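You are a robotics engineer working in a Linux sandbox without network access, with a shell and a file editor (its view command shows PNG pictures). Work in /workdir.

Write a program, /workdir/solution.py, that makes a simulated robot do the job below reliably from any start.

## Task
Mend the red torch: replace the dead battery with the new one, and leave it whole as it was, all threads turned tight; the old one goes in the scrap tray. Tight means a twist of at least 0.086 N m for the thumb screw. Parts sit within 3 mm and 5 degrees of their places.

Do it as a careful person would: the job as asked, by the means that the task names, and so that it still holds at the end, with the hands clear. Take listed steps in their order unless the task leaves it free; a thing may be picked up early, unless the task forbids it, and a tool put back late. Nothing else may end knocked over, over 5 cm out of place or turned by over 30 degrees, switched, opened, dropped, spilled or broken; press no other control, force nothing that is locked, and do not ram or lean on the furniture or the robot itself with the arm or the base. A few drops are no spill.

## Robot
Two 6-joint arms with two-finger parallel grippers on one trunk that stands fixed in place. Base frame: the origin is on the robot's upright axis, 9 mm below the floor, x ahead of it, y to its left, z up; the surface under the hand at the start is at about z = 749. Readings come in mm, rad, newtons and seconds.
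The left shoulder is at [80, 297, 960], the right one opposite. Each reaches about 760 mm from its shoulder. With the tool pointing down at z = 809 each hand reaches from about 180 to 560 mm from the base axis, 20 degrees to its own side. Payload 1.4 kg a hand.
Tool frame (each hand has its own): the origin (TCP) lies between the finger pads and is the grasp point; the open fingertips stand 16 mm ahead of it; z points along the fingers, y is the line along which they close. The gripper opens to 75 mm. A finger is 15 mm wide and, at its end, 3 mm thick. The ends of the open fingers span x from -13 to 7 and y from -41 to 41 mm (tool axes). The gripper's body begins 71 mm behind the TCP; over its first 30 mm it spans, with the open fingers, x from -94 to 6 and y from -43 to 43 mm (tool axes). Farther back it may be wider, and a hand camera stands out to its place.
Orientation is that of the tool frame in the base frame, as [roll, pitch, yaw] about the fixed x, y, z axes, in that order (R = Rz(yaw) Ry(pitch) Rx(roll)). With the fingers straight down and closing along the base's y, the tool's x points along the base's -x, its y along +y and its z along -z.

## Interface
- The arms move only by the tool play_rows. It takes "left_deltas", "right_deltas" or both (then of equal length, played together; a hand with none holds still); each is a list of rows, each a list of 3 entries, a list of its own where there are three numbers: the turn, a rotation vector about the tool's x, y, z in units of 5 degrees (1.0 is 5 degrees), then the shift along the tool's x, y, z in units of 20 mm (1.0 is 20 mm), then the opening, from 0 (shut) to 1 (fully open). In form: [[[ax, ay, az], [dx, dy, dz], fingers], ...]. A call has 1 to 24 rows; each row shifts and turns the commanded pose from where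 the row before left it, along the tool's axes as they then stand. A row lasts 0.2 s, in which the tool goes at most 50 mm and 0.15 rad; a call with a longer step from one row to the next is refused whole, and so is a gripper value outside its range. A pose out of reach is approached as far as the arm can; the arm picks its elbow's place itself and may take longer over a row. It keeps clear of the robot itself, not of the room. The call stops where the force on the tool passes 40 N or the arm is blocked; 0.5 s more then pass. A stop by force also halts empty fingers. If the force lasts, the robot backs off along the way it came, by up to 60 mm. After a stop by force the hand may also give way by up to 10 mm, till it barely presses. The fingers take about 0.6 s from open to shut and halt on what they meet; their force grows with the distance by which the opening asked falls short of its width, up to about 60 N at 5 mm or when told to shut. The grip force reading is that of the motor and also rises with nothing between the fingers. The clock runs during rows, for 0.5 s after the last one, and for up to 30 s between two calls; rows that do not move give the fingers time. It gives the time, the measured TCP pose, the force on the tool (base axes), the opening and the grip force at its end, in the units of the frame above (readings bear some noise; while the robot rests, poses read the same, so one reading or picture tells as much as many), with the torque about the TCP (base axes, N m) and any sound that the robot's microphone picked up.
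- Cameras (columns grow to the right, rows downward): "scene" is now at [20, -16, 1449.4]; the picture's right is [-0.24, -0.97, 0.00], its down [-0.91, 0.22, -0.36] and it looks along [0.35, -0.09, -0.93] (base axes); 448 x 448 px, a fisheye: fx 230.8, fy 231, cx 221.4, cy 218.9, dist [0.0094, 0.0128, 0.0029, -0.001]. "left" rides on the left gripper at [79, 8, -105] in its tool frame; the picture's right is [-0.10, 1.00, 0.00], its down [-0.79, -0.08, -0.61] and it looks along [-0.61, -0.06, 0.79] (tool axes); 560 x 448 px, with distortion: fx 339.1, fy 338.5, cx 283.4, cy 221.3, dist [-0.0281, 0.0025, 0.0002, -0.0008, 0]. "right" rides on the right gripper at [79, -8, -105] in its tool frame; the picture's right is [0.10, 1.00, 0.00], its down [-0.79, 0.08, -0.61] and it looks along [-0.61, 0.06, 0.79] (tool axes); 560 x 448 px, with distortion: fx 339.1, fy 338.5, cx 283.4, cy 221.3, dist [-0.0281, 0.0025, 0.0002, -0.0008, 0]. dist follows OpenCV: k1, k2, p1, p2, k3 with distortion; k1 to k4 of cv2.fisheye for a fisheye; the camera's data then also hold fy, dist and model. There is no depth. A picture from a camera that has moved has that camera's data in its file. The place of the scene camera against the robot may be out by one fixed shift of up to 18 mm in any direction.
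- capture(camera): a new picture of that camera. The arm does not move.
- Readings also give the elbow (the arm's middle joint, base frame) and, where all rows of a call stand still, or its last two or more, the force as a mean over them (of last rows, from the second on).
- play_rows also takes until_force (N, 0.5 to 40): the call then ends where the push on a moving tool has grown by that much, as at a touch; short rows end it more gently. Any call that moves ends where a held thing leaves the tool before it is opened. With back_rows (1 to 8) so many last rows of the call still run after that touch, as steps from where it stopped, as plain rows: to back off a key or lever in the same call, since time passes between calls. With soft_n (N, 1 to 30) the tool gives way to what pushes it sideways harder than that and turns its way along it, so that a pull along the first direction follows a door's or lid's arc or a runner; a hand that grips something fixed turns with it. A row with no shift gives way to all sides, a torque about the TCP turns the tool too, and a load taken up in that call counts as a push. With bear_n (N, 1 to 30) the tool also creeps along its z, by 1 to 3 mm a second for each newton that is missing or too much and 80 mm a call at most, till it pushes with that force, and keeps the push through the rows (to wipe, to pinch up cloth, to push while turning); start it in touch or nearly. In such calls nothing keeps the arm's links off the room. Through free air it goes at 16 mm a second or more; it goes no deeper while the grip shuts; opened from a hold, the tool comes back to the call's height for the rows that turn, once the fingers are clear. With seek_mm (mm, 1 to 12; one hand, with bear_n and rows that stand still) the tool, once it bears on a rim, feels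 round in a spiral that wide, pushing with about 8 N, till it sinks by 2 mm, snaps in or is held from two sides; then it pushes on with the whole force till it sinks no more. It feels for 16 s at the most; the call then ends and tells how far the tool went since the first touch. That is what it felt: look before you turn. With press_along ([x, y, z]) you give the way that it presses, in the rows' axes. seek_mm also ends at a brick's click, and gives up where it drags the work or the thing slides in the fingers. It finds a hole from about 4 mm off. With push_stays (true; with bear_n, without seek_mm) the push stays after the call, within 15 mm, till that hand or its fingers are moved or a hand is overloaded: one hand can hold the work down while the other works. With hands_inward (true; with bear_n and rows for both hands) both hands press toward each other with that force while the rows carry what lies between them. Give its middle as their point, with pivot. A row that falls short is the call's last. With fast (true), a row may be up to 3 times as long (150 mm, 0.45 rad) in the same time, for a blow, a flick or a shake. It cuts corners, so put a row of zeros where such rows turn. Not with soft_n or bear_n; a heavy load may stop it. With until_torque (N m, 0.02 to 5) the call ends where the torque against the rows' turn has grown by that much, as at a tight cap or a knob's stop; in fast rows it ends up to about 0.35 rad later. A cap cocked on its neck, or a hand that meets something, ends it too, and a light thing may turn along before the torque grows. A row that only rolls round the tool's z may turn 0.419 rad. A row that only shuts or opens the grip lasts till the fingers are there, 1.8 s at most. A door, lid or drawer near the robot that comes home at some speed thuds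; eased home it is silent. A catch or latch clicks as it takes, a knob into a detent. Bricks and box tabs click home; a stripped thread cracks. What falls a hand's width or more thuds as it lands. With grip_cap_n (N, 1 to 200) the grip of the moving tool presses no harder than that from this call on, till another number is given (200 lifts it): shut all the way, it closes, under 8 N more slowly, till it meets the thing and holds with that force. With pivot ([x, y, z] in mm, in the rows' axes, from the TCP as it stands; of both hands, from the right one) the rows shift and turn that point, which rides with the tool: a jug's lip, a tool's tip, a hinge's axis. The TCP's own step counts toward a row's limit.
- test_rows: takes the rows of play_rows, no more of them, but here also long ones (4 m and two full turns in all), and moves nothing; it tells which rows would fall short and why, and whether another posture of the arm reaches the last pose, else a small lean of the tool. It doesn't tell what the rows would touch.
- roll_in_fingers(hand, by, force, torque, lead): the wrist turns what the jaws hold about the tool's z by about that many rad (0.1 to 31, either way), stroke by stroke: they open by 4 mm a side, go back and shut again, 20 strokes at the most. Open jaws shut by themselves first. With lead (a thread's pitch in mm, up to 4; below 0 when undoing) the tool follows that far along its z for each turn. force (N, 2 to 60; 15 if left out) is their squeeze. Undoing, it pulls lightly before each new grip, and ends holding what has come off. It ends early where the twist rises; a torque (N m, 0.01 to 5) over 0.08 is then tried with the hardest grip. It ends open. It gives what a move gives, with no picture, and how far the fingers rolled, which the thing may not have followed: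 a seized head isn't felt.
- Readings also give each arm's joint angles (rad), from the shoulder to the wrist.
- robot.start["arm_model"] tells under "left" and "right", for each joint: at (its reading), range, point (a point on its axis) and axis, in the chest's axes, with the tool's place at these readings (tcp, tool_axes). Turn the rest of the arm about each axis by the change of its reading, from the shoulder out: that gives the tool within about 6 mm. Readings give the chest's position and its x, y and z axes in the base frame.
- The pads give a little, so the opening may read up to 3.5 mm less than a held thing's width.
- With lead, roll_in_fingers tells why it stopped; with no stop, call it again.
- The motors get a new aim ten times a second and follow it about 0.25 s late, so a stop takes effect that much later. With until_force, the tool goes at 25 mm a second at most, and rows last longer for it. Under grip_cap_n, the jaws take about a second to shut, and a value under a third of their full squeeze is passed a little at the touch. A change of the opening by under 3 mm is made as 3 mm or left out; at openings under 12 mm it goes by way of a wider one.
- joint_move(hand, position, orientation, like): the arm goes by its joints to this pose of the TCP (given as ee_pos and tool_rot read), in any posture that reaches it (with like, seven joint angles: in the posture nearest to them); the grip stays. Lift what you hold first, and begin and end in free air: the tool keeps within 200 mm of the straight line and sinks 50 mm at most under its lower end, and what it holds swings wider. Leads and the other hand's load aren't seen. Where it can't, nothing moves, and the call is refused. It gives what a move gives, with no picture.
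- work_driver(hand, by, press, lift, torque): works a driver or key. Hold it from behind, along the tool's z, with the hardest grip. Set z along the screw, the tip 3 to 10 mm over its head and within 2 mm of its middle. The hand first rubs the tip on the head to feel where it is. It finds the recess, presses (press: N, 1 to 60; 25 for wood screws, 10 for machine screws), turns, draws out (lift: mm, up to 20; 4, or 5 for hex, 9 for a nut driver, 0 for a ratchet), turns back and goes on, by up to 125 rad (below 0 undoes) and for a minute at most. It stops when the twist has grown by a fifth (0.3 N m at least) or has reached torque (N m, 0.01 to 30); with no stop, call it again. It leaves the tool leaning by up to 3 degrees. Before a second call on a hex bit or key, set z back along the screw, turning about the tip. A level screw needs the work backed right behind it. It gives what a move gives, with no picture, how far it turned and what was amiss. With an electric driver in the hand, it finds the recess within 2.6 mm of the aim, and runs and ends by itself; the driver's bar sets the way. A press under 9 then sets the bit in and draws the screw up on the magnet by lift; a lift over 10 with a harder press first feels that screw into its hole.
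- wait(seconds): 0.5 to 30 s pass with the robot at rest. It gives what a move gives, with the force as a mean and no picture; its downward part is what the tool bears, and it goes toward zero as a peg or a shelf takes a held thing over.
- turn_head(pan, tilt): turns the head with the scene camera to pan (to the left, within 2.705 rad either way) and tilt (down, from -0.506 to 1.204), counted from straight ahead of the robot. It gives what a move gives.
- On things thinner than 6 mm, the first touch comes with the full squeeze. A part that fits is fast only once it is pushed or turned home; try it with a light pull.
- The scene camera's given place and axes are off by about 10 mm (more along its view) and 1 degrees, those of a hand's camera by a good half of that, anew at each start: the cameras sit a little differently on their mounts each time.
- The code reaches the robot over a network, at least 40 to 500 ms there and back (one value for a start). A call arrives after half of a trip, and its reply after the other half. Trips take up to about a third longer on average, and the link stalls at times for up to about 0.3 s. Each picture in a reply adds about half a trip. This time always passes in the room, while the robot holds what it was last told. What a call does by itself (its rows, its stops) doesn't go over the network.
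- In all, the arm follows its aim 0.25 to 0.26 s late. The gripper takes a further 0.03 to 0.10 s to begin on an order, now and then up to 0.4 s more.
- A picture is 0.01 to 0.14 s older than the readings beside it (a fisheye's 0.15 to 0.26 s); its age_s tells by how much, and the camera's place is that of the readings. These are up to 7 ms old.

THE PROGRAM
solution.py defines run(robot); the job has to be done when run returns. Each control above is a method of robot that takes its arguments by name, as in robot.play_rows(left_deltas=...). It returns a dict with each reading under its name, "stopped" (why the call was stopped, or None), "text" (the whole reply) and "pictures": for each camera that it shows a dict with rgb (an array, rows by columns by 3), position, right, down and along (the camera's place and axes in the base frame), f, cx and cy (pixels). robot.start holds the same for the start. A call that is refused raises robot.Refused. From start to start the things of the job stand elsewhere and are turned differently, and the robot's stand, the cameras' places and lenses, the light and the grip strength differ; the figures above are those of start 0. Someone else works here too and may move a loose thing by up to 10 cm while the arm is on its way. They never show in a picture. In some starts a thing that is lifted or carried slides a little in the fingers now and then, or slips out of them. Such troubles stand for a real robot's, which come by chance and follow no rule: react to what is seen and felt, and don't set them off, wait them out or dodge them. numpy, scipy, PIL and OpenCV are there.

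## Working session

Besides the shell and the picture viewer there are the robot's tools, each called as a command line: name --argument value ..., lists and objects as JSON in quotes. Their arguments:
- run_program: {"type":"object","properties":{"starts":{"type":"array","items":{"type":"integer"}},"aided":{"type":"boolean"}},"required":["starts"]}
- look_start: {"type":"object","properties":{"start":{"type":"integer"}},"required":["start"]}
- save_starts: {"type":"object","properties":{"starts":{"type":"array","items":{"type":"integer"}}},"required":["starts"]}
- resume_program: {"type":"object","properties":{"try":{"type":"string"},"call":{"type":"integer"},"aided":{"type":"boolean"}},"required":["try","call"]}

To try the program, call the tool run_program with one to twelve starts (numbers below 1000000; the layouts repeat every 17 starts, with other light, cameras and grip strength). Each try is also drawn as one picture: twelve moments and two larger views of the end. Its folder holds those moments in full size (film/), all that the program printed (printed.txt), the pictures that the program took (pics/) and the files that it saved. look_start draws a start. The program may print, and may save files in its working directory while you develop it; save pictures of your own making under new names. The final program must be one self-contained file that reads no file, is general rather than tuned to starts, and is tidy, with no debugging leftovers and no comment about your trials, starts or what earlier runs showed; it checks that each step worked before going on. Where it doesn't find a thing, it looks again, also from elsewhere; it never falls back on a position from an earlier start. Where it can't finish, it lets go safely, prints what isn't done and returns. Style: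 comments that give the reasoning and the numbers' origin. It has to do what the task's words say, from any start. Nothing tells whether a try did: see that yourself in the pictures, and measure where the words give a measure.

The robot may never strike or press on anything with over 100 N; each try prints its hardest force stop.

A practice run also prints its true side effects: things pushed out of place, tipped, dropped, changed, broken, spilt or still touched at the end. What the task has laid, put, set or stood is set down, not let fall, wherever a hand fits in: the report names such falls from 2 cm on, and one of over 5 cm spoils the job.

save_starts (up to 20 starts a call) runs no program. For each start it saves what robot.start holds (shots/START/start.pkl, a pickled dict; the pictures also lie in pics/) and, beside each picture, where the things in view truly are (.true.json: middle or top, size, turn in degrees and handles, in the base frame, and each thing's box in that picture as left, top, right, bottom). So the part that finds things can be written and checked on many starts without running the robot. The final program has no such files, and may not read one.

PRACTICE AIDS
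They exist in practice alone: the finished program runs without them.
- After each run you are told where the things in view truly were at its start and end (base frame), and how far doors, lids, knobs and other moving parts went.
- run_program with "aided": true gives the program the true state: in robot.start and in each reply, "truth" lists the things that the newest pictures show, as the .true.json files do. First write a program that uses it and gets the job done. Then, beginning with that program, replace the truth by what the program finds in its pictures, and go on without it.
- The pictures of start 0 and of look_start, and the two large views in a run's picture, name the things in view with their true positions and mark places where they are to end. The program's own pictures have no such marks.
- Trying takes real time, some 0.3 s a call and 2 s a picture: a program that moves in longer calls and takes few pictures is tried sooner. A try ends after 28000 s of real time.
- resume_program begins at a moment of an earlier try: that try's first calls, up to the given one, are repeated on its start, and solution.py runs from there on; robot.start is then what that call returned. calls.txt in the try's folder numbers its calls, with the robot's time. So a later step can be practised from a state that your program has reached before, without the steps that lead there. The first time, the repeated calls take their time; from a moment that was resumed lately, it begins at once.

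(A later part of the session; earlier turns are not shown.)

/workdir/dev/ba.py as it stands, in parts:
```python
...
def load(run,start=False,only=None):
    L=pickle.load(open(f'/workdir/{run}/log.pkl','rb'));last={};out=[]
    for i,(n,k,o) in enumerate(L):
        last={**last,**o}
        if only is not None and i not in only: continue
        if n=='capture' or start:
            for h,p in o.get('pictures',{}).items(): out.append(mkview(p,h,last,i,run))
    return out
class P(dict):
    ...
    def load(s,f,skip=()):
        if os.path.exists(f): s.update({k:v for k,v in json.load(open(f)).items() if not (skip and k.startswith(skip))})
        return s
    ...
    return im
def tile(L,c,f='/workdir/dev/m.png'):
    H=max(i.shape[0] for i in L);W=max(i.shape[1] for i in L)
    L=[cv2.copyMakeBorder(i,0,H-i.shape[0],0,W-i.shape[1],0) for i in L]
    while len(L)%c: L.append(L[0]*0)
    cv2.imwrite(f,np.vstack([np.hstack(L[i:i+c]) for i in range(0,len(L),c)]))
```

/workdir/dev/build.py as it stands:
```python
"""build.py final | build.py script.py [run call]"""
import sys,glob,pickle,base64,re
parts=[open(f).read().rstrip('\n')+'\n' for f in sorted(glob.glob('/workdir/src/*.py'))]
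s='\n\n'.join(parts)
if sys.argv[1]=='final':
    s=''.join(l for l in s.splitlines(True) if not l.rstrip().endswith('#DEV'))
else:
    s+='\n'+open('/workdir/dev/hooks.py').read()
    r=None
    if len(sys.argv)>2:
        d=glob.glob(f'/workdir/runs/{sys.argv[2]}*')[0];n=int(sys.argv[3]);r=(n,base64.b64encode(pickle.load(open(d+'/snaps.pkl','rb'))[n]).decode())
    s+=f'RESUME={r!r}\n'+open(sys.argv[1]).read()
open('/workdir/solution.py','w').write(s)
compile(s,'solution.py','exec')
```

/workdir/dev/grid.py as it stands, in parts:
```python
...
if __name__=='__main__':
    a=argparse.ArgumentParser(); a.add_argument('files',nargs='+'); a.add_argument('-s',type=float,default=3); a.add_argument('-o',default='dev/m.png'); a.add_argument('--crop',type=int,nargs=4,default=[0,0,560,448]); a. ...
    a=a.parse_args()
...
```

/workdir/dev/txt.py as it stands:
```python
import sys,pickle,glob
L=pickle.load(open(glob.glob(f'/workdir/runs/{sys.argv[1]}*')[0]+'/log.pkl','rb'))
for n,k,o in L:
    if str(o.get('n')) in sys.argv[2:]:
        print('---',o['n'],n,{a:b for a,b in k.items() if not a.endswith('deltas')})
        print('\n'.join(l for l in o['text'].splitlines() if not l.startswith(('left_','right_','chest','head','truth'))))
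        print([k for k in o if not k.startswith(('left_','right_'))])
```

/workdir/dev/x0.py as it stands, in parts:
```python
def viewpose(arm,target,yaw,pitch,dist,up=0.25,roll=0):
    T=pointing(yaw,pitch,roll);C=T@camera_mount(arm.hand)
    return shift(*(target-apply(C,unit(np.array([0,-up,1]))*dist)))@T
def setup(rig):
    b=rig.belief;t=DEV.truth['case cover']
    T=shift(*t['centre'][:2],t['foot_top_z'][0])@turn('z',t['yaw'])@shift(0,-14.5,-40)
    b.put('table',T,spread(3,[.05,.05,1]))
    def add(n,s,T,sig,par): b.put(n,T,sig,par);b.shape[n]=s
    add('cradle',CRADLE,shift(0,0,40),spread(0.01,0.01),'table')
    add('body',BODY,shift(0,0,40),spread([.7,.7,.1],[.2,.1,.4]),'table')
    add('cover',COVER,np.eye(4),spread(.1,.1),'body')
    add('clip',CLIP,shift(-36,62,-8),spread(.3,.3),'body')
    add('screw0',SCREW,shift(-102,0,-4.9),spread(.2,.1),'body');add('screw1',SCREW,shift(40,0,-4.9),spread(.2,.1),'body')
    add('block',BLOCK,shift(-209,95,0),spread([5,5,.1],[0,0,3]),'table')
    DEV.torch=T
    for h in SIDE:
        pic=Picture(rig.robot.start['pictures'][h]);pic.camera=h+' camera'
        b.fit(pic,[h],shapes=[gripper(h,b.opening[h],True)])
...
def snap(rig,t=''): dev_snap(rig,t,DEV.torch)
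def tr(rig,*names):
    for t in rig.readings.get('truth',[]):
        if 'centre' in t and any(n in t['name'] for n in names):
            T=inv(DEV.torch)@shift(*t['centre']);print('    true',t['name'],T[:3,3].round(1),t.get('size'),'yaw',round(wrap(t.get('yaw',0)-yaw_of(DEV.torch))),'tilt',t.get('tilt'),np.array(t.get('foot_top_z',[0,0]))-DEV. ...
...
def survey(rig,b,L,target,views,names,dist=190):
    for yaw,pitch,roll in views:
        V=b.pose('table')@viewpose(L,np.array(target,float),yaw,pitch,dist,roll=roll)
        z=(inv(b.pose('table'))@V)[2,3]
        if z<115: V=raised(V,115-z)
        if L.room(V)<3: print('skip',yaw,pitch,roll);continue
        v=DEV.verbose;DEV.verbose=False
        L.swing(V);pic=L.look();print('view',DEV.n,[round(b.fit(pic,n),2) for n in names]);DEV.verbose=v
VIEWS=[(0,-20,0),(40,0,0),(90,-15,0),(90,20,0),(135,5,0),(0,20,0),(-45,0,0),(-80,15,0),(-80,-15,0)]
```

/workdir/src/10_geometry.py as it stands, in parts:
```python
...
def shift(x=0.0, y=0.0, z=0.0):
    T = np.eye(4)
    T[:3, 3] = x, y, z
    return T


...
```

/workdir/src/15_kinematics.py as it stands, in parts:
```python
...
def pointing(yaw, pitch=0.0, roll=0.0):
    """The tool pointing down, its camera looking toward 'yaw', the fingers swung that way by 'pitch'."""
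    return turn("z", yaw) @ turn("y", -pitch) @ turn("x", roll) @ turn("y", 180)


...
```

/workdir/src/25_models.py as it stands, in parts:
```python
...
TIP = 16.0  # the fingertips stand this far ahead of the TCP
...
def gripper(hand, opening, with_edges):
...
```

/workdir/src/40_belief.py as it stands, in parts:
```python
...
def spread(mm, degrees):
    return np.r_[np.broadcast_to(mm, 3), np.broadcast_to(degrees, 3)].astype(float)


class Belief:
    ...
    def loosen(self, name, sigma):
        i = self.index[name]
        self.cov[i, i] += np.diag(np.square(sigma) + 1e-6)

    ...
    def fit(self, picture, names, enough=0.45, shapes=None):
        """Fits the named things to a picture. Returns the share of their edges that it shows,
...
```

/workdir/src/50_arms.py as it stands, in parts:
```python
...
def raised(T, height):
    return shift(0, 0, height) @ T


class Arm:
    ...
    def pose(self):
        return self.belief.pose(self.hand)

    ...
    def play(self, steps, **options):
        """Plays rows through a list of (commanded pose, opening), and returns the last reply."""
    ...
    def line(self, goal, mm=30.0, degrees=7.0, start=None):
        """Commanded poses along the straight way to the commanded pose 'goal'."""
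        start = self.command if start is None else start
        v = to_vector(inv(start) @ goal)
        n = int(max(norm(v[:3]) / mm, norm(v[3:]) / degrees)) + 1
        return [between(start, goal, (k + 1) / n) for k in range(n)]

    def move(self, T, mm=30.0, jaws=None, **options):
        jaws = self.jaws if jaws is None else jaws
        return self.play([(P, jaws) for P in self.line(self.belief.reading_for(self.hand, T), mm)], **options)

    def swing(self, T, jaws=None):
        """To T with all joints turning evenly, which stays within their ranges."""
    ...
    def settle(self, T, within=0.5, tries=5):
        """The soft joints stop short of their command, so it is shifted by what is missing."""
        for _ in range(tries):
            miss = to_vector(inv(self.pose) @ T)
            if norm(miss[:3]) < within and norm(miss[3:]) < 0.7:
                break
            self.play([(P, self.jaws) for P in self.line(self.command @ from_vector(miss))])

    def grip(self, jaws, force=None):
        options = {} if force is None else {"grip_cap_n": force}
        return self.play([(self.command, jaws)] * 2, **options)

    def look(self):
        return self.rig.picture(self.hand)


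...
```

resume_program --try "runs/012_start0" --call 86 --aided true

```text
start 0: the program ran to its end; ended at 261 s after 28 calls; force stops 0; side effects: none; picture: runs/013_start0/film.png
truly, at the start (base frame, mm): new battery middle [600.0, -52.0, 764.0], turned -117.0 degrees; case cover middle [442.0, 164.0, 809.0], turned -51.0 degrees; grip clip middle [456.0, 222.0, 793.0], turned -51.0 degrees; thumb screw middle [366.0, 234.0, 808.0], turned -51.0 degrees; scrap tray top [459.0, -76.0, 753.0], turned -51.0 degrees; torch body middle [442.0, 164.0, 786.0], turned -51.0 degrees; scrap tray middle [459.0, -76.0, 762.0], turned -51.0 degrees; leaflet middle [694.0, 335.0, 882.0], turned -57.0 degrees; brown mailer right lid wing middle [196.0, 575.0, 751.0], turned to 0.0 degrees (shut 90.0, open 0.0)
truly, at the end (base frame, mm): new battery middle [600.0, -52.0, 764.0], turned -117.0 degrees; side lamp middle [433.0, 153.0, 807.0], turned -51.0 degrees; case cover middle [287.0, 112.0, 769.0], turned -51.0 degrees; battery keeper middle [383.0, 212.0, 808.0], turned -51.0 degrees; grip clip middle [302.0, 169.0, 760.0], turned -51.0 degrees; thumb screw middle [302.0, 72.0, 772.0], turned 5.0 degrees; dead battery middle [411.0, 178.0, 787.0], turned -51.0 degrees; scrap tray top [459.0, -76.0, 753.0], turned -51.0 degrees; torch body middle [443.0, 162.0, 786.0], turned -51.0 degrees; scrap tray middle [459.0, -76.0, 762.0], turned -51.0 degrees; leaflet middle [694.0, 335.0, 882.0], turned -57.0 degrees
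truly, parts that move: brown mailer right lid wing turns from 90 (shut) to 0 (open) degrees: 0 at the start, 0 to 0 on the way, 0 at the end; brown mailer right inner wall turns from 90 (shut) to 0 (open) degrees: -0 at the start, -0 to -0 on the way, -0 at the end; brown mailer right wall top turns from 90 (shut) to 0 (open) degrees: -0 at the start, -0 to -0 on the way, -0 at the end; brown mailer right outer wall turns from 90 (shut) to 0 (open) degrees: -0 at the start, -0 to -0 on the way, -0 at the end; brown mailer right back ear turns from 90 (shut) to 0 (open) degrees: 0 at the start, 0 to 0 on the way, 0 at the end
152.6 39.7] r[0.1 1.3 -0.5] lag[2.7 -2.5 -1.3] F[-1 -1 2] M[-0.08 0.03 -0.00] o55.8 g17.7 
93 t234/33 L6  p[-57.5 -153.4 21.9] r[0.1 0.9 -0.5] lag[1.3 -3.4 2.8] F[-2 -1 5] M[-0.19 0.00 0.04] o55.8 g18.0 
    true case cover [ -57.1 -138.7   20. ] [228.0, 107.0, 39.0] yaw 0 tilt 0 [ 0. 39.]
    true grip clip [-92.8 -90.5  11. ] [52.0, 18.0, 22.0] yaw 0 tilt 0 [ 0. 22.]
    true thumb screw [-160.  -154.5   23. ] [18.0, 18.0, 45.0] yaw 164 tilt 5 [-1. 46.]
    true thumb screw [ -16.6 -152.2   23. ] [18.0, 18.0, 45.0] yaw 56 tilt 0 [ 0. 45.]
95 t236/34 L2  p[-57.3 -153.1 21.9] r[0.1 0.9 -0.5] lag[1.5 -3.1 2.8] F[-2 -0 1] M[-0.05 0.02 0.04] o74.8 g0.1 
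96 t238/35 L3  p[-58.0 -153.4 76.7] r[-0.0 0.2 -0.5] lag[0.7 -3.4 -4.4] F[0 1 -2] M[-0.04 -0.05 -0.01] o74.8 g0.0 
    true case cover [ -57.1 -138.7   20. ] [228.0, 107.0, 39.0] yaw 0 tilt 0 [ 0. 39.]
    true grip clip [-92.  -91.2  11. ] [52.0, 18.0, 22.0] yaw 0 tilt 0 [ 0. 22.]
    true thumb screw [-160.  -154.5   23. ] [18.0, 18.0, 45.0] yaw 164 tilt 5 [-1. 46.]
    true thumb screw [ -16.6 -152.2   23. ] [18.0, 18.0, 45.0] yaw 56 tilt 0 [ 0. 45.]
   fit l 0.92 z3.7 cover 0.92/255 [-0.7 -0.6  1.   0.1  0.6 -0.1]; clip 0.94/112 [-0.2 -0.7 10.  -0.1  0.8 -0.2]; screw1 0.88/33 [-0.7 -0.5  4.7 -0.1  0.6 -0.1]
98 t239/36 L3  p[-58.5 -152.8 138.8] r[0.0 0.3 -0.5] lag[0.3 -2.7 -2.3] F[1 1 -2] M[-0.08 -0.03 -0.00] o74.8 g0.1 
== SNAP 98 cover parked
skip 0 -20 0
view 100 [0.92]
view 102 [0.85]
view 104 [0.7]
view 106 [0.81]
view 108 [0.93]
view 110 [0.81]
view 112 [0.62]
view 114 [0.83]
    true new battery [267.3   1.4  15. ] [94.0, 44.0, 30.0] yaw -66 tilt 0 [ 0. 30.]
    true side lamp [ 2.9  0.6 58. ] [53.0, 34.0, 9.0] yaw 0 tilt 0 [53. 62.]
    true case cover [ -57.1 -138.7   20. ] [228.0, 107.0, 39.0] yaw 0 tilt 0 [ 0. 39.]
    true battery keeper [-74.4  -1.1  59. ] [36.0, 22.0, 10.0] yaw 0 tilt 0 [54. 64.]
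    true grip clip [-92.  -91.2  11. ] [52.0, 18.0, 22.0] yaw 0 tilt 0 [ 0. 22.]
    true thumb screw [-160.  -154.5   23. ] [18.0, 18.0, 45.0] yaw 164 tilt 5 [-1. 46.]
    true thumb screw [ -16.6 -152.2   23. ] [18.0, 18.0, 45.0] yaw 56 tilt 0 [ 0. 45.]
    true dead battery [-30.4  -0.8  38. ] [94.0, 44.0, 30.0] yaw 0 tilt 0 [23. 53.]
    true torch body [ 2.2 14.  37. ] [228.0, 107.0, 72.0] yaw 0 tilt 0 [ 1. 73.]
    true scrap tray [ 197.2 -123.3   13. ] [135.0, 90.0, 25.0] yaw 0 tilt 0 [ 0. 25.]
    true leaflet [ 25.7 318.  133. ] [420.0, 193.0, 265.0] yaw -6 tilt 0 [  0. 266.]
== SNAP 114 end
```

```bash
cd /workdir && head -32 runs/013_start0/printed.txt | grep -v -e leaflet -e tray -e mailer; cat > dev/pics.py <<'E'
"""pics.py run n1 n2 ... [-s scale] [-c cols] [--crop x0 y0 x1 y1 (in the upright picture)] : raw pictures by call number"""
import sys,cv2,numpy as np,glob,argparse,pickle
a=argparse.ArgumentParser();a.add_argument('run');a.add_argument('ns',nargs='*',type=int);a.add_argument('-c',type=int,default=2);a.add_argument('-s',type=float,default=1);a.add_argument('--crop',type=int,nargs=4);a.add_argument('-g',type=float,default=.8);a.add_argument('-f',action='store_true');a.add_argument('-l',type=int,default=0)
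a=a.parse_args();d=glob.glob(f'/workdir/runs/{a.run}*')[0];L=[]
P=[(o['n'],k['camera'],o['pictures'][k['camera']]['rgb']) for n,k,o in pickle.load(open(d+'/log.pkl','rb')) if n=='capture']
if not a.ns: print([f'{n}{c[0]}' for n,c,_ in P])
for n,c,im in P[-a.l:]:
    if a.ns and n not in a.ns: continue
    if not isinstance(im,np.ndarray) or im.ndim==1: im=cv2.imdecode(np.frombuffer(im,'u1'),1)
    im=im[...,::-1] if c=='scene' else im[::-1,::-1,::-1];im=(255*(im/255.)**a.g).astype('u1');k=1
    if a.f and glob.glob(f'{d}/fit_{n:04d}.jpg'): im=cv2.imread(f'{d}/fit_{n:04d}.jpg');k=2
    if a.crop: im=im[k*a.crop[1]:k*a.crop[3],k*a.crop[0]:k*a.crop[2]]
    im=cv2.resize(im,None,fx=a.s/k,fy=a.s/k,interpolation=cv2.INTER_CUBIC if a.s>k else cv2.INTER_AREA);cv2.putText(im,f'{n}{c[0]}',(3,14),0,.5,(0,255,255),1);L.append(im)
H=max(i.shape[0] for i in L);W=max(i.shape[1] for i in L)
L=[cv2.copyMakeBorder(i,0,H-i.shape[0],0,W-i.shape[1],0) for i in L];a.c=min(a.c,len(L))
while len(L)%a.c: L.append(L[0]*0)
cv2.imwrite('/workdir/dev/m.png',np.vstack([np.hstack(L[i:i+a.c]) for i in range(0,len(L),a.c)]))
E
python3 dev/pics.py 013 88 89 97 100 104 114 -s 1.25 -c 2
```

```text
87 t226/21 L6  p[2.9 -1.7 119.2] r[0.1 -0.4 -0.9] lag[-0.7 -0.8 -6.9] F[-1 -0 -3] M[-0.02 0.00 0.02] o55.8 g17.8 
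   fit l 0.87 z2.4 cover 0.83/244 [-1.4  0.2 -0.1  0.3  0.5 -0.1]; clip 0.93/143 [-1.3  0.3 -0.1  0.3  0.5 -0.2]; screw1 0.95/45 [-1.5  0.4 -3.3 -0.1  0.3 -0. ]
    true new battery [267.3   1.4  15. ] [94.0, 44.0, 30.0] yaw -66 tilt 0 [ 0. 30.]
    true case cover [  1.6  13.2 117. ] [228.0, 107.0, 39.0] yaw 1 tilt 0 [ 97. 137.]
    true grip clip [-34.7  60.6 100. ] [52.0, 18.0, 22.0] yaw 0 tilt 0 [ 89. 111.]
    true thumb screw [ 42.1  -0.3 116. ] [18.0, 18.0, 45.0] yaw 56 tilt 0 [ 93. 139.]
    true torch body [ 2.2 14.  37. ] [228.0, 107.0, 72.0] yaw 0 tilt 0 [ 1. 73.]
    true new battery [267.3   1.4  15. ] [94.0, 44.0, 30.0] yaw -66 tilt 0 [ 0. 30.]
    true side lamp [ 2.9  0.6 58. ] [53.0, 34.0, 9.0] yaw 0 tilt 0 [53. 62.]
    true case cover [  1.6  13.2 117. ] [228.0, 107.0, 39.0] yaw 1 tilt 0 [ 97. 137.]
    true battery keeper [-74.4  -1.1  59. ] [36.0, 22.0, 10.0] yaw 0 tilt 0 [54. 64.]
    true grip clip [-34.7  60.6 100. ] [52.0, 18.0, 22.0] yaw 0 tilt 0 [ 89. 112.]
    true thumb screw [-99.3  -1.6 116. ] [18.0, 18.0, 45.0] yaw 164 tilt 0 [ 94. 139.]
    true thumb screw [ 42.1  -0.3 116. ] [18.0, 18.0, 45.0] yaw 56 tilt 0 [ 94. 139.]
    true dead battery [-30.4  -0.8  38. ] [94.0, 44.0, 30.0] yaw 0 tilt 0 [23. 53.]
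    true torch body [ 2.2 14.  37. ] [228.0, 107.0, 72.0] yaw 0 tilt 0 [ 1. 73.]
90 t229/26 R8  p[201.5 -203.4 202.9] r[90.1 20.4 0.2] lag[1.5 -3.4 2.9] F[-1 -2 -1] M[0.04 -0.00 -0.03] o75.0 g0.1 
91 t231/28 L6  p[-58.8 -152.3 117.6] r[0.2 0.5 -0.6] lag[0.1 -2.1 -3.5] F[7 1 -2] M[0.00 -0.01 0.03] o55.8 g17.8 
92 t232/30 L3  p[-56.1 -152.6 39.7] r[0.1 1.3 -0.5] lag[2.7 -2.5 -1.3] F[-1 -1 2] M[-0.08 0.03 -0.00] o55.8 g17.7 
93 t234/33 L6  p[-57.5 -153.4 21.9] r[0.1 0.9 -0.5] lag[1.3 -3.4 2.8] F[-2 -1 5] M[-0.19 0.00 0.04] o55.8 g18.0 
    true case cover [ -57.1 -138.7   20. ] [228.0, 107.0, 39.0] yaw 0 tilt 0 [ 0. 39.]
    true grip clip [-92.8 -90.5  11. ] [52.0, 18.0, 22.0] yaw 0 tilt 0 [ 0. 22.]
    true thumb screw [-160.  -154.5   23. ] [18.0, 18.0, 45.0] yaw 164 tilt 5 [-1. 46.]
    true thumb screw [ -16.6 -152.2   23. ] [18.0, 18.0, 45.0] yaw 56 tilt 0 [ 0. 45.]
95 t236/34 L2  p[-57.3 -153.1 21.9] r[0.1 0.9 -0.5] lag[1.5 -3.1 2.8] F[-2 -0 1] M[-0.05 0.02 0.04] o74.8 g0.1 
96 t238/35 L3  p[-58.0 -153.4 76.7] r[-0.0 0.2 -0.5] lag[0.7 -3.4 -4.4] F[0 1 -2] M[-0.04 -0.05 -0.01] o74.8 g0.0 
    true case cover [ -57.1 -138.7   20. ] [228.0, 107.0, 39.0] yaw 0 tilt 0 [ 0. 39.]
    true grip clip [-92.  -91.2  11. ] [52.0, 18.0, 22.0] yaw 0 tilt 0 [ 0. 22.]
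```

View /workdir/dev/m.png

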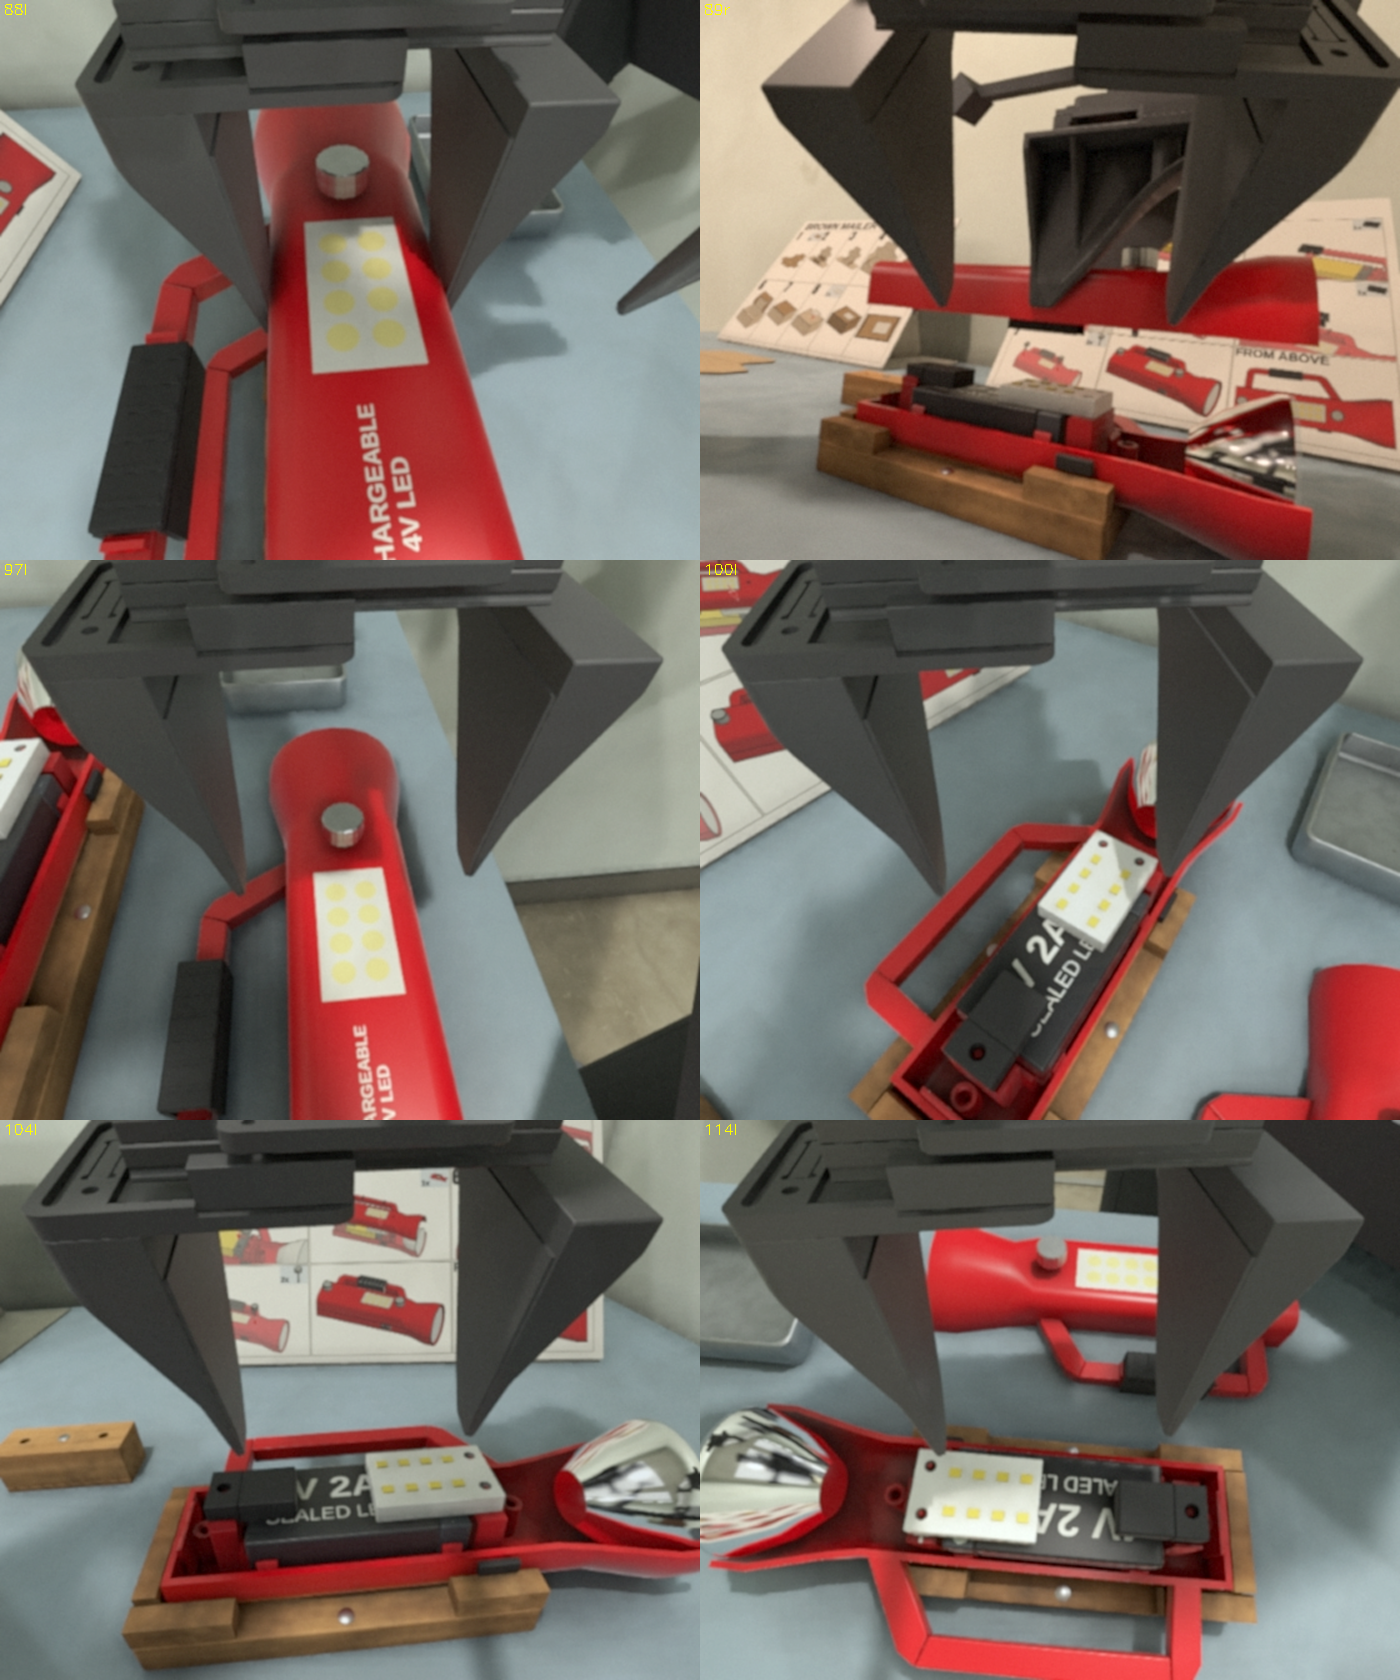

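```bash
cd /workdir && cat dev/x0.py > dev/x.py; cat >> dev/x.py <<'E'
def main(rig,b,L,R):
  V=b.pose('table')@viewpose(R,np.array([-30,0,50]),100,55,210)
  R.swing(V)
  for name,x,z,w in (('lamp',12,15,50),('keeper',-80,16,38)):
    C=lambda h: b.pose('body')@shift(x,0,z+h)@pointing(0)@shift(0,0,-TIP)
    L.swing(C(50),w);pic=L.look();b.fit(pic,['body','cradle'])
    L.move(C(0),10);L.settle(C(0),1,2);L.grip(0,30);L.look();snap(rig,name+' gripped');z0=L.pose[2,3]
    for i in range(5):
        L.play([(raised(L.command,4),0)]*2);R.look();tr(rig,name,'body')
        if L.pose[2,3]>z0+3: break
    L.move(C(0),3);L.grip(w);L.move(C(50));L.look();tr(rig,name,'body')
E
python3 dev/build.py dev/x.py 013 114
```

```text
(no output)
```

resume_program --try "runs/013_start0" --call 114 --aided true

```text
start 0: the program crashed; ended at 263 s after 1 calls; force stops 0; side effects: none; picture: runs/014_start0/film.png
truly, at the start (base frame, mm): new battery middle [600.0, -52.0, 764.0], turned -117.0 degrees; case cover middle [442.0, 164.0, 809.0], turned -51.0 degrees; grip clip middle [456.0, 222.0, 793.0], turned -51.0 degrees; thumb screw middle [366.0, 234.0, 808.0], turned -51.0 degrees; scrap tray top [459.0, -76.0, 753.0], turned -51.0 degrees; torch body middle [442.0, 164.0, 786.0], turned -51.0 degrees; scrap tray middle [459.0, -76.0, 762.0], turned -51.0 degrees; leaflet middle [694.0, 335.0, 882.0], turned -57.0 degrees; brown mailer right lid wing middle [196.0, 575.0, 751.0], turned to 0.0 degrees (shut 90.0, open 0.0)
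truly, at the end (base frame, mm): new battery middle [600.0, -52.0, 764.0], turned -117.0 degrees; side lamp middle [433.0, 153.0, 807.0], turned -51.0 degrees; case cover middle [287.0, 112.0, 769.0], turned -51.0 degrees; battery keeper middle [383.0, 212.0, 808.0], turned -51.0 degrees; grip clip middle [302.0, 169.0, 760.0], turned -51.0 degrees; thumb screw middle [302.0, 72.0, 772.0], turned 5.0 degrees; dead battery middle [411.0, 178.0, 787.0], turned -51.0 degrees; scrap tray top [459.0, -76.0, 753.0], turned -51.0 degrees; torch body middle [443.0, 162.0, 786.0], turned -51.0 degrees; scrap tray middle [459.0, -76.0, 762.0], turned -51.0 degrees; leaflet middle [694.0, 335.0, 882.0], turned -57.0 degrees
truly, parts that move: brown mailer right lid wing turns from 90 (shut) to 0 (open) degrees: 0 at the start, 0 to 0 on the way, 0 at the end; brown mailer right back ear turns from 90 (shut) to 0 (open) degrees: 0 at the start, 0 to 0 on the way, 0 at the end
115 t263/32 R9  p[156.3 -147.2 163.2] r[94.0 29.4 -2.4] lag[174.3 -74.8 65.1] F[-0 -2 -0] M[-0.02 0.03 -0.02] o75.0 g0.0 
== SNAP 115 end
Traceback (most recent call last):
  File "solution.py", line 894, in run
    main(rig,rig.belief,rig.left,rig.right)
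    ~~~~^^^^^^^^^^^^^^^^^^^^^^^^^^^^^^^^^^^
  File "solution.py", line 923, in main
    R.swing(V)
    ~~~~~~~^^^
  File "solution.py", line 769, in swing
    return self.play([(forward(self.hand, a + (b - a) * (k + 1) / n)[0], jaws) for k in range(n)])
           ~~~~~~~~~^^^^^^^^^^^^^^^^^^^^^^^^^^^^^^^^^^^^^^^^^^^^^^^^^^^^^^^^^^^^^^^^^^^^^^^^^^^^^^
  File "solution.py", line 744, in play
    raise Trouble(f"the {self.hand} arm fell short")
<run_path>.Trouble: the right arm fell short
```

```bash
cd /workdir; head -24 runs/014_start0/printed.txt
```

```text
115 t263/32 R9  p[156.3 -147.2 163.2] r[94.0 29.4 -2.4] lag[174.3 -74.8 65.1] F[-0 -2 -0] M[-0.02 0.03 -0.02] o75.0 g0.0 
== SNAP 115 end
Traceback (most recent call last):
  File "solution.py", line 894, in run
    main(rig,rig.belief,rig.left,rig.right)
    ~~~~^^^^^^^^^^^^^^^^^^^^^^^^^^^^^^^^^^^
  File "solution.py", line 923, in main
    R.swing(V)
    ~~~~~~~^^^
  File "solution.py", line 769, in swing
    return self.play([(forward(self.hand, a + (b - a) * (k + 1) / n)[0], jaws) for k in range(n)])
           ~~~~~~~~~^^^^^^^^^^^^^^^^^^^^^^^^^^^^^^^^^^^^^^^^^^^^^^^^^^^^^^^^^^^^^^^^^^^^^^^^^^^^^^
  File "solution.py", line 744, in play
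    raise Trouble(f"the {self.hand} arm fell short")
<run_path>.Trouble: the right arm fell short
```

```bash
cd /workdir && python3 dev/txt.py 014 115; sed -i 's/^  R.swing(V)$/  L.swing(b.pose("table")@shift(-50,0,140)@pointing(0));R.swing(V)/' dev/x.py; python3 dev/build.py dev/x.py 013 114
```

```text
--- 115 play_rows {}
clock: 262.7
right hand out of reach, approached as far as the arm can: row 3 (row 3: the arm would meet the other arm; short by 16.0 mm and 0.035 rad)
right joints allow a turn about the tool's z of: [2.269, 0.0]
['stopped', 'text', 'clock', 'right hand out of reach, approached as far as the arm can', "right joints allow a turn about the tool's z of", 'chest position', 'chest axes', 'head pan, tilt', 'truth', 'pictures', 'n']
```

resume_program --try "runs/013_start0" --call 114 --aided true

```text
start 0: the program ran to its end; ended at 299 s after 34 calls; force stops 0; side effects: none; picture: runs/015_start0/film.png
truly, at the start (base frame, mm): new battery middle [600.0, -52.0, 764.0], turned -117.0 degrees; case cover middle [442.0, 164.0, 809.0], turned -51.0 degrees; grip clip middle [456.0, 222.0, 793.0], turned -51.0 degrees; thumb screw middle [366.0, 234.0, 808.0], turned -51.0 degrees; scrap tray top [459.0, -76.0, 753.0], turned -51.0 degrees; torch body middle [442.0, 164.0, 786.0], turned -51.0 degrees; scrap tray middle [459.0, -76.0, 762.0], turned -51.0 degrees; leaflet middle [694.0, 335.0, 882.0], turned -57.0 degrees; brown mailer right lid wing middle [196.0, 575.0, 751.0], turned to 0.0 degrees (shut 90.0, open 0.0)
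truly, at the end (base frame, mm): new battery middle [600.0, -52.0, 764.0], turned -117.0 degrees; side lamp middle [432.0, 152.0, 807.0], turned -50.0 degrees; case cover middle [287.0, 112.0, 769.0], turned -51.0 degrees; battery keeper middle [384.0, 213.0, 808.0], turned -51.0 degrees; grip clip middle [302.0, 169.0, 760.0], turned -51.0 degrees; thumb screw middle [302.0, 72.0, 772.0], turned 5.0 degrees; dead battery middle [412.0, 179.0, 787.0], turned -51.0 degrees; torch body middle [444.0, 162.0, 786.0], turned -51.0 degrees; scrap tray middle [459.0, -76.0, 762.0], turned -51.0 degrees; leaflet middle [694.0, 335.0, 882.0], turned -57.0 degrees
truly, parts that move: brown mailer right lid wing turns from 90 (shut) to 0 (open) degrees: 0 at the start, 0 to 0 on the way, 0 at the end
.9 68.3] r[-0.2 -0.0 -0.8] lag[0.4 -1.0 -2.5] F[-1 -1 0] M[-0.06 0.06 -0.04] o33.6 g28.8 
131 t283/20 L2  p[15.3 -0.8 69.3] r[0.2 0.1 -0.8] lag[0.8 -0.8 -1.5] F[-2 -1 -1] M[-0.03 -0.01 -0.02] o49.6 g0.2 
132 t284/21 L2  p[16.3 -0.1 114.5] r[0.2 -0.3 -1.1] lag[1.8 -0.9 -6.2] F[-5 -2 -2] M[0.00 -0.03 -0.02] o49.6 g0.1 
    true side lamp [ 3.  -0.8 58. ] [53.0, 34.0, 9.0] yaw 1 tilt 0 [53. 62.]
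    true torch body [ 2.2 14.  37. ] [228.0, 107.0, 72.0] yaw 0 tilt 0 [ 1. 73.]
134 t286/23 L3  p[-74.6 -2.4 117.6] r[0.3 -0.2 -1.0] lag[2.9 -3.3 -4.2] F[7 3 0] M[-0.03 0.05 0.07] o39.6 g0.0 
   fit l 0.81 z2.6 body 0.73/202 [ 0.4  1.4  1.   0.1 -0.2  0.1]; cradle 0.90/219 [ 0.4  1.4  1.   0.1 -0.2  0.1]
136 t288/24 L5  p[-74.8 -0.5 72.0] r[0.2 0.4 -0.6] lag[2.7 -1.2 0.1] F[1 0 2] M[-0.04 0.03 0.02] o39.6 g0.1 
137 t289/25 L1  p[-77.5 -1.5 70.5] r[-0.3 -0.0 -0.9] lag[2.6 -2.9 -1.1] F[-3 -3 -0] M[0.05 -0.00 0.06] o39.6 g0.1 
138 t290/25 L1  p[-78.4 1.0 71.0] r[0.1 -0.3 -1.0] lag[1.7 -2.2 -1.9] F[-2 -1 -0] M[0.02 0.01 0.01] o39.6 g0.1 
139 t292/28 L2 grip_cap_n=30 p[-78.5 0.8 70.7] r[0.1 -0.3 -1.0] lag[1.6 -2.5 -2.2] F[1 -0 0] M[-0.01 -0.01 -0.00] o27.0 g29.8 
== SNAP 140 keeper gripped
141 t293/31 L2  p[-78.8 0.6 71.1] r[0.1 -0.3 -1.0] lag[1.3 -2.7 -5.9] F[1 0 -1] M[0.04 0.05 0.00] o27.0 g29.5 
    true battery keeper [-74.6   0.3  59. ] [36.0, 22.0, 10.0] yaw 0 tilt 0 [54. 64.]
    true torch body [ 2.8 14.8 37. ] [228.0, 107.0, 72.0] yaw 0 tilt 0 [ 1. 73.]
143 t295/34 L2  p[-78.8 0.9 75.7] r[0.0 -0.2 -1.0] lag[1.3 -2.4 -5.3] F[1 -0 0] M[-0.00 -0.05 0.01] o21.4 g26.1 {'stopped': 'stopped in row 2 (left hand): the held thing left the tool; the commanded pose is now the measured one', 'stopped in row 2 (left hand)': 'the held thing left the tool; the commanded pose is now the measured one'}
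    true battery keeper [-74.6   0.3  59. ] [36.0, 22.0, 10.0] yaw 0 tilt 0 [54. 64.]
    true torch body [ 2.8 14.8 37. ] [228.0, 107.0, 72.0] yaw 0 tilt 0 [ 1. 73.]
145 t296/37 L2  p[-78.3 0.3 75.2] r[-0.1 -0.1 -0.9] lag[-0.8 -0.0 3.5] F[-2 -1 4] M[-0.04 0.05 -0.02] o21.4 g25.6 
146 t298/38 L2  p[-77.2 1.0 75.2] r[-0.1 0.0 -0.7] lag[0.2 0.7 3.5] F[-1 -1 1] M[0.01 0.07 0.02] o38.4 g0.1 
147 t299/38 L2  p[-77.8 -0.8 120.7] r[-0.2 -0.3 -1.0] lag[-0.4 -1.9 -1.1] F[-0 0 -1] M[0.03 -0.03 -0.00] o38.4 g0.1 
    true battery keeper [-74.6   0.3  59. ] [36.0, 22.0, 10.0] yaw 0 tilt 0 [54. 64.]
    true torch body [ 2.8 14.8 37. ] [228.0, 107.0, 72.0] yaw 0 tilt 0 [ 1. 73.]
== SNAP 148 end
```

```bash
cd /workdir; head -24 runs/015_start0/printed.txt
```

```text
115 t264/2 L11  p[-48.3 -1.5 138.4] r[-0.4 0.3 0.3] lag[1.2 -2.2 -2.1] F[5 3 0] M[-0.08 0.07 -0.04] o74.8 g0.0 
116 t267/3 R9  p[-0.6 -67.5 102.3] r[98.0 56.1 -0.7] lag[16.0 5.3 5.9] F[2 5 1] M[-0.23 0.15 -0.09] o75.0 g0.2 
117 t268/4 L2  p[-1.0 0.1 122.2] r[-0.6 -3.2 -1.3] lag[-15.8 -1.0 1.3] F[-4 -1 -1] M[-0.02 0.09 -0.04] o63.6 g0.2 
   fit l 0.46 z5.9 body 0.43/271 [-0.6 -2.6  2.8 -0.3  0.3 -0.1]; cradle 0.52/117 [-0.6 -2.5  2.9 -0.3  0.3 -0. ]
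119 t271/6 L5  p[15.8 -1.2 72.7] r[0.1 0.4 -0.5] lag[1.3 -0.5 0.9] F[3 3 2] M[-0.01 0.05 -0.01] o51.6 g0.0 
120 t272/6 L1  p[14.2 -1.6 69.3] r[0.1 -0.3 -1.0] lag[1.0 -2.1 -0.7] F[-1 -0 0] M[-0.00 -0.02 -0.01] o51.6 g0.0 
121 t273/7 L1  p[15.1 0.6 70.8] r[0.2 -0.3 -1.0] lag[1.6 -1.6 -0.7] F[4 1 -1] M[0.03 0.02 0.02] o51.6 g0.1 
122 t274/9 L2 grip_cap_n=30 p[14.5 0.0 69.3] r[0.0 -0.2 -1.2] lag[1.0 -2.0 -2.3] F[-2 -1 -0] M[0.01 -0.02 -0.00] o33.6 g27.9 
== SNAP 123 lamp gripped
124 t276/12 L2  p[14.3 0.2 71.2] r[0.0 -0.4 -1.2] lag[0.8 -1.8 -4.5] F[-1 -1 -1] M[0.04 0.00 -0.01] o33.6 g28.6 
    true side lamp [ 3.  -0.8 61. ] [53.0, 34.0, 9.0] yaw 2 tilt 0 [57. 66.]
    true torch body [ 2.2 14.  37. ] [228.0, 107.0, 72.0] yaw 0 tilt 0 [ 1. 73.]
126 t278/14 L2  p[13.6 0.3 72.1] r[0.0 -0.6 -1.3] lag[0.1 -1.6 -7.7] F[1 -1 -1] M[0.05 0.04 0.01] o33.6 g28.1 
    true side lamp [ 3.  -0.8 62. ] [53.0, 34.0, 9.0] yaw 2 tilt 0 [57. 66.]
    true torch body [ 2.2 14.  37. ] [228.0, 107.0, 72.0] yaw 0 tilt 0 [ 1. 73.]
128 t279/16 L2  p[13.0 0.3 77.5] r[0.0 -0.7 -1.3] lag[-0.6 -1.6 -6.4] F[1 -0 -0] M[0.01 0.00 -0.01] o33.6 g28.3 
    true side lamp [ 1.6 -1.  67. ] [53.0, 34.0, 9.0] yaw 2 tilt 0 [63. 72.]
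    true torch body [ 2.2 14.  37. ] [228.0, 107.0, 72.0] yaw 0 tilt 0 [ 1. 73.]
130 t281/19 L5  p[14.9 -0.9 68.3] r[-0.2 -0.0 -0.8] lag[0.4 -1.0 -2.5] F[-1 -1 0] M[-0.06 0.06 -0.04] o33.6 g28.8 
131 t283/20 L2  p[15.3 -0.8 69.3] r[0.2 0.1 -0.8] lag[0.8 -0.8 -1.5] F[-2 -1 -1] M[-0.03 -0.01 -0.02] o49.6 g0.2 
132 t284/21 L2  p[16.3 -0.1 114.5] r[0.2 -0.3 -1.1] lag[1.8 -0.9 -6.2] F[-5 -2 -2] M[0.00 -0.03 -0.02] o49.6 g0.1 
    true side lamp [ 3.  -0.8 58. ] [53.0, 34.0, 9.0] yaw 1 tilt 0 [53. 62.]
    true torch body [ 2.2 14.  37. ] [228.0, 107.0, 72.0] yaw 0 tilt 0 [ 1. 73.]
134 t286/23 L3  p[-74.6 -2.4 117.6] r[0.3 -0.2 -1.0] lag[2.9 -3.3 -4.2] F[7 3 0] M[-0.03 0.05 0.07] o39.6 g0.0 
```

```bash
cd /workdir && python3 dev/pics.py 015 123 129 140 142 144 148 -s 2.4 -c 2 --crop 130 160 410 400 -g 0.65
```

```text
(no output)
```

View /workdir/dev/m.png

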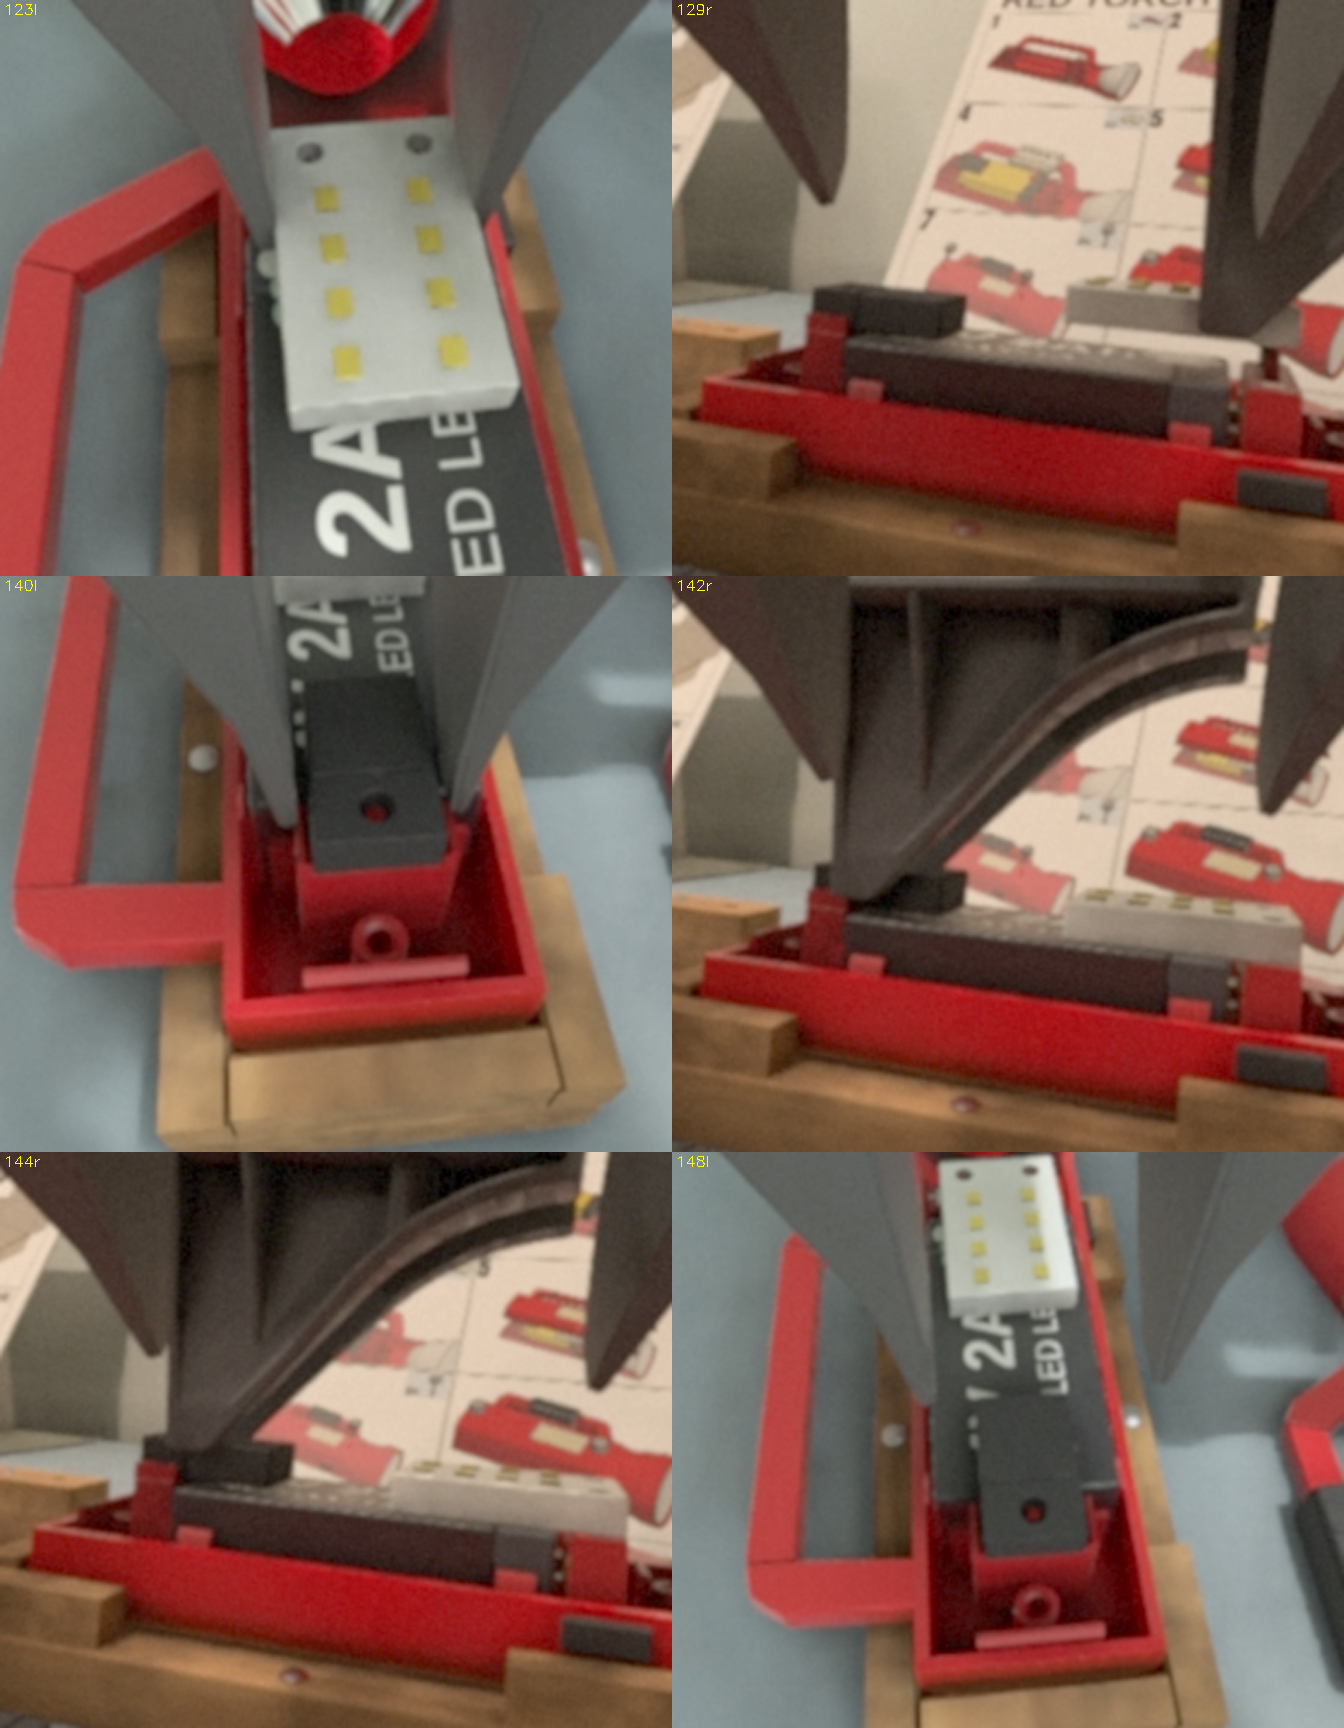

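```bash
cd /workdir && cat dev/x0.py > dev/x.py; cat >> dev/x.py <<'E'
def main(rig,b,L,R):
  R.swing(b.pose('table')@shift(200,-200,200)@pointing(90,20))
  b.loosen('left offsets',[.3]*6);b.loosen('left camera',spread(.5,.2));b.loosen('body',spread([1,1,.1],[.5,.1,.5]))
  L.grip(75);pic=L.look();b.fit(pic,['left'],shapes=[gripper('left',L.opening,True)]);b.fit(pic,['body','cradle'])
  for name,x,z,w,z0,to in (('lamp',8,16,50,13,(-190,20)),('keeper',-69,17,38,14,(-190,-40)),('battery',-33,3,62,-17,(-10,140))):
    C=lambda h: b.pose('body')@shift(x,0,z+h)@pointing(0)@shift(0,0,-TIP)
    L.swing(C(50),w);pic=L.look();b.fit(pic,['body','cradle'])
    L.move(C(0),10);L.settle(C(0),1,2);L.grip(0,30);L.look();snap(rig,name+' gripped')
    L.play([(P,0) for P in L.line(raised(L.command,30),3)]);L.move(C(55));L.look();tr(rig,name,'body')
    P=b.pose('table')@shift(*to,z-z0)@pointing(0)@shift(0,0,-TIP)
    L.move(raised(P,90));L.look();L.move(raised(P,15));L.move(raised(P,-2),4);L.grip(w);L.move(raised(P,50));L.look();tr(rig,name);L.move(raised(P,110),jaws=75)
    snap(rig,name+' parked')
    if name!='lamp': survey(rig,b,L,[-30,0,50],VIEWS[1:],[['cradle','body']],175)
E
python3 dev/build.py dev/x.py 015 148
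```

```text
(no output)
```

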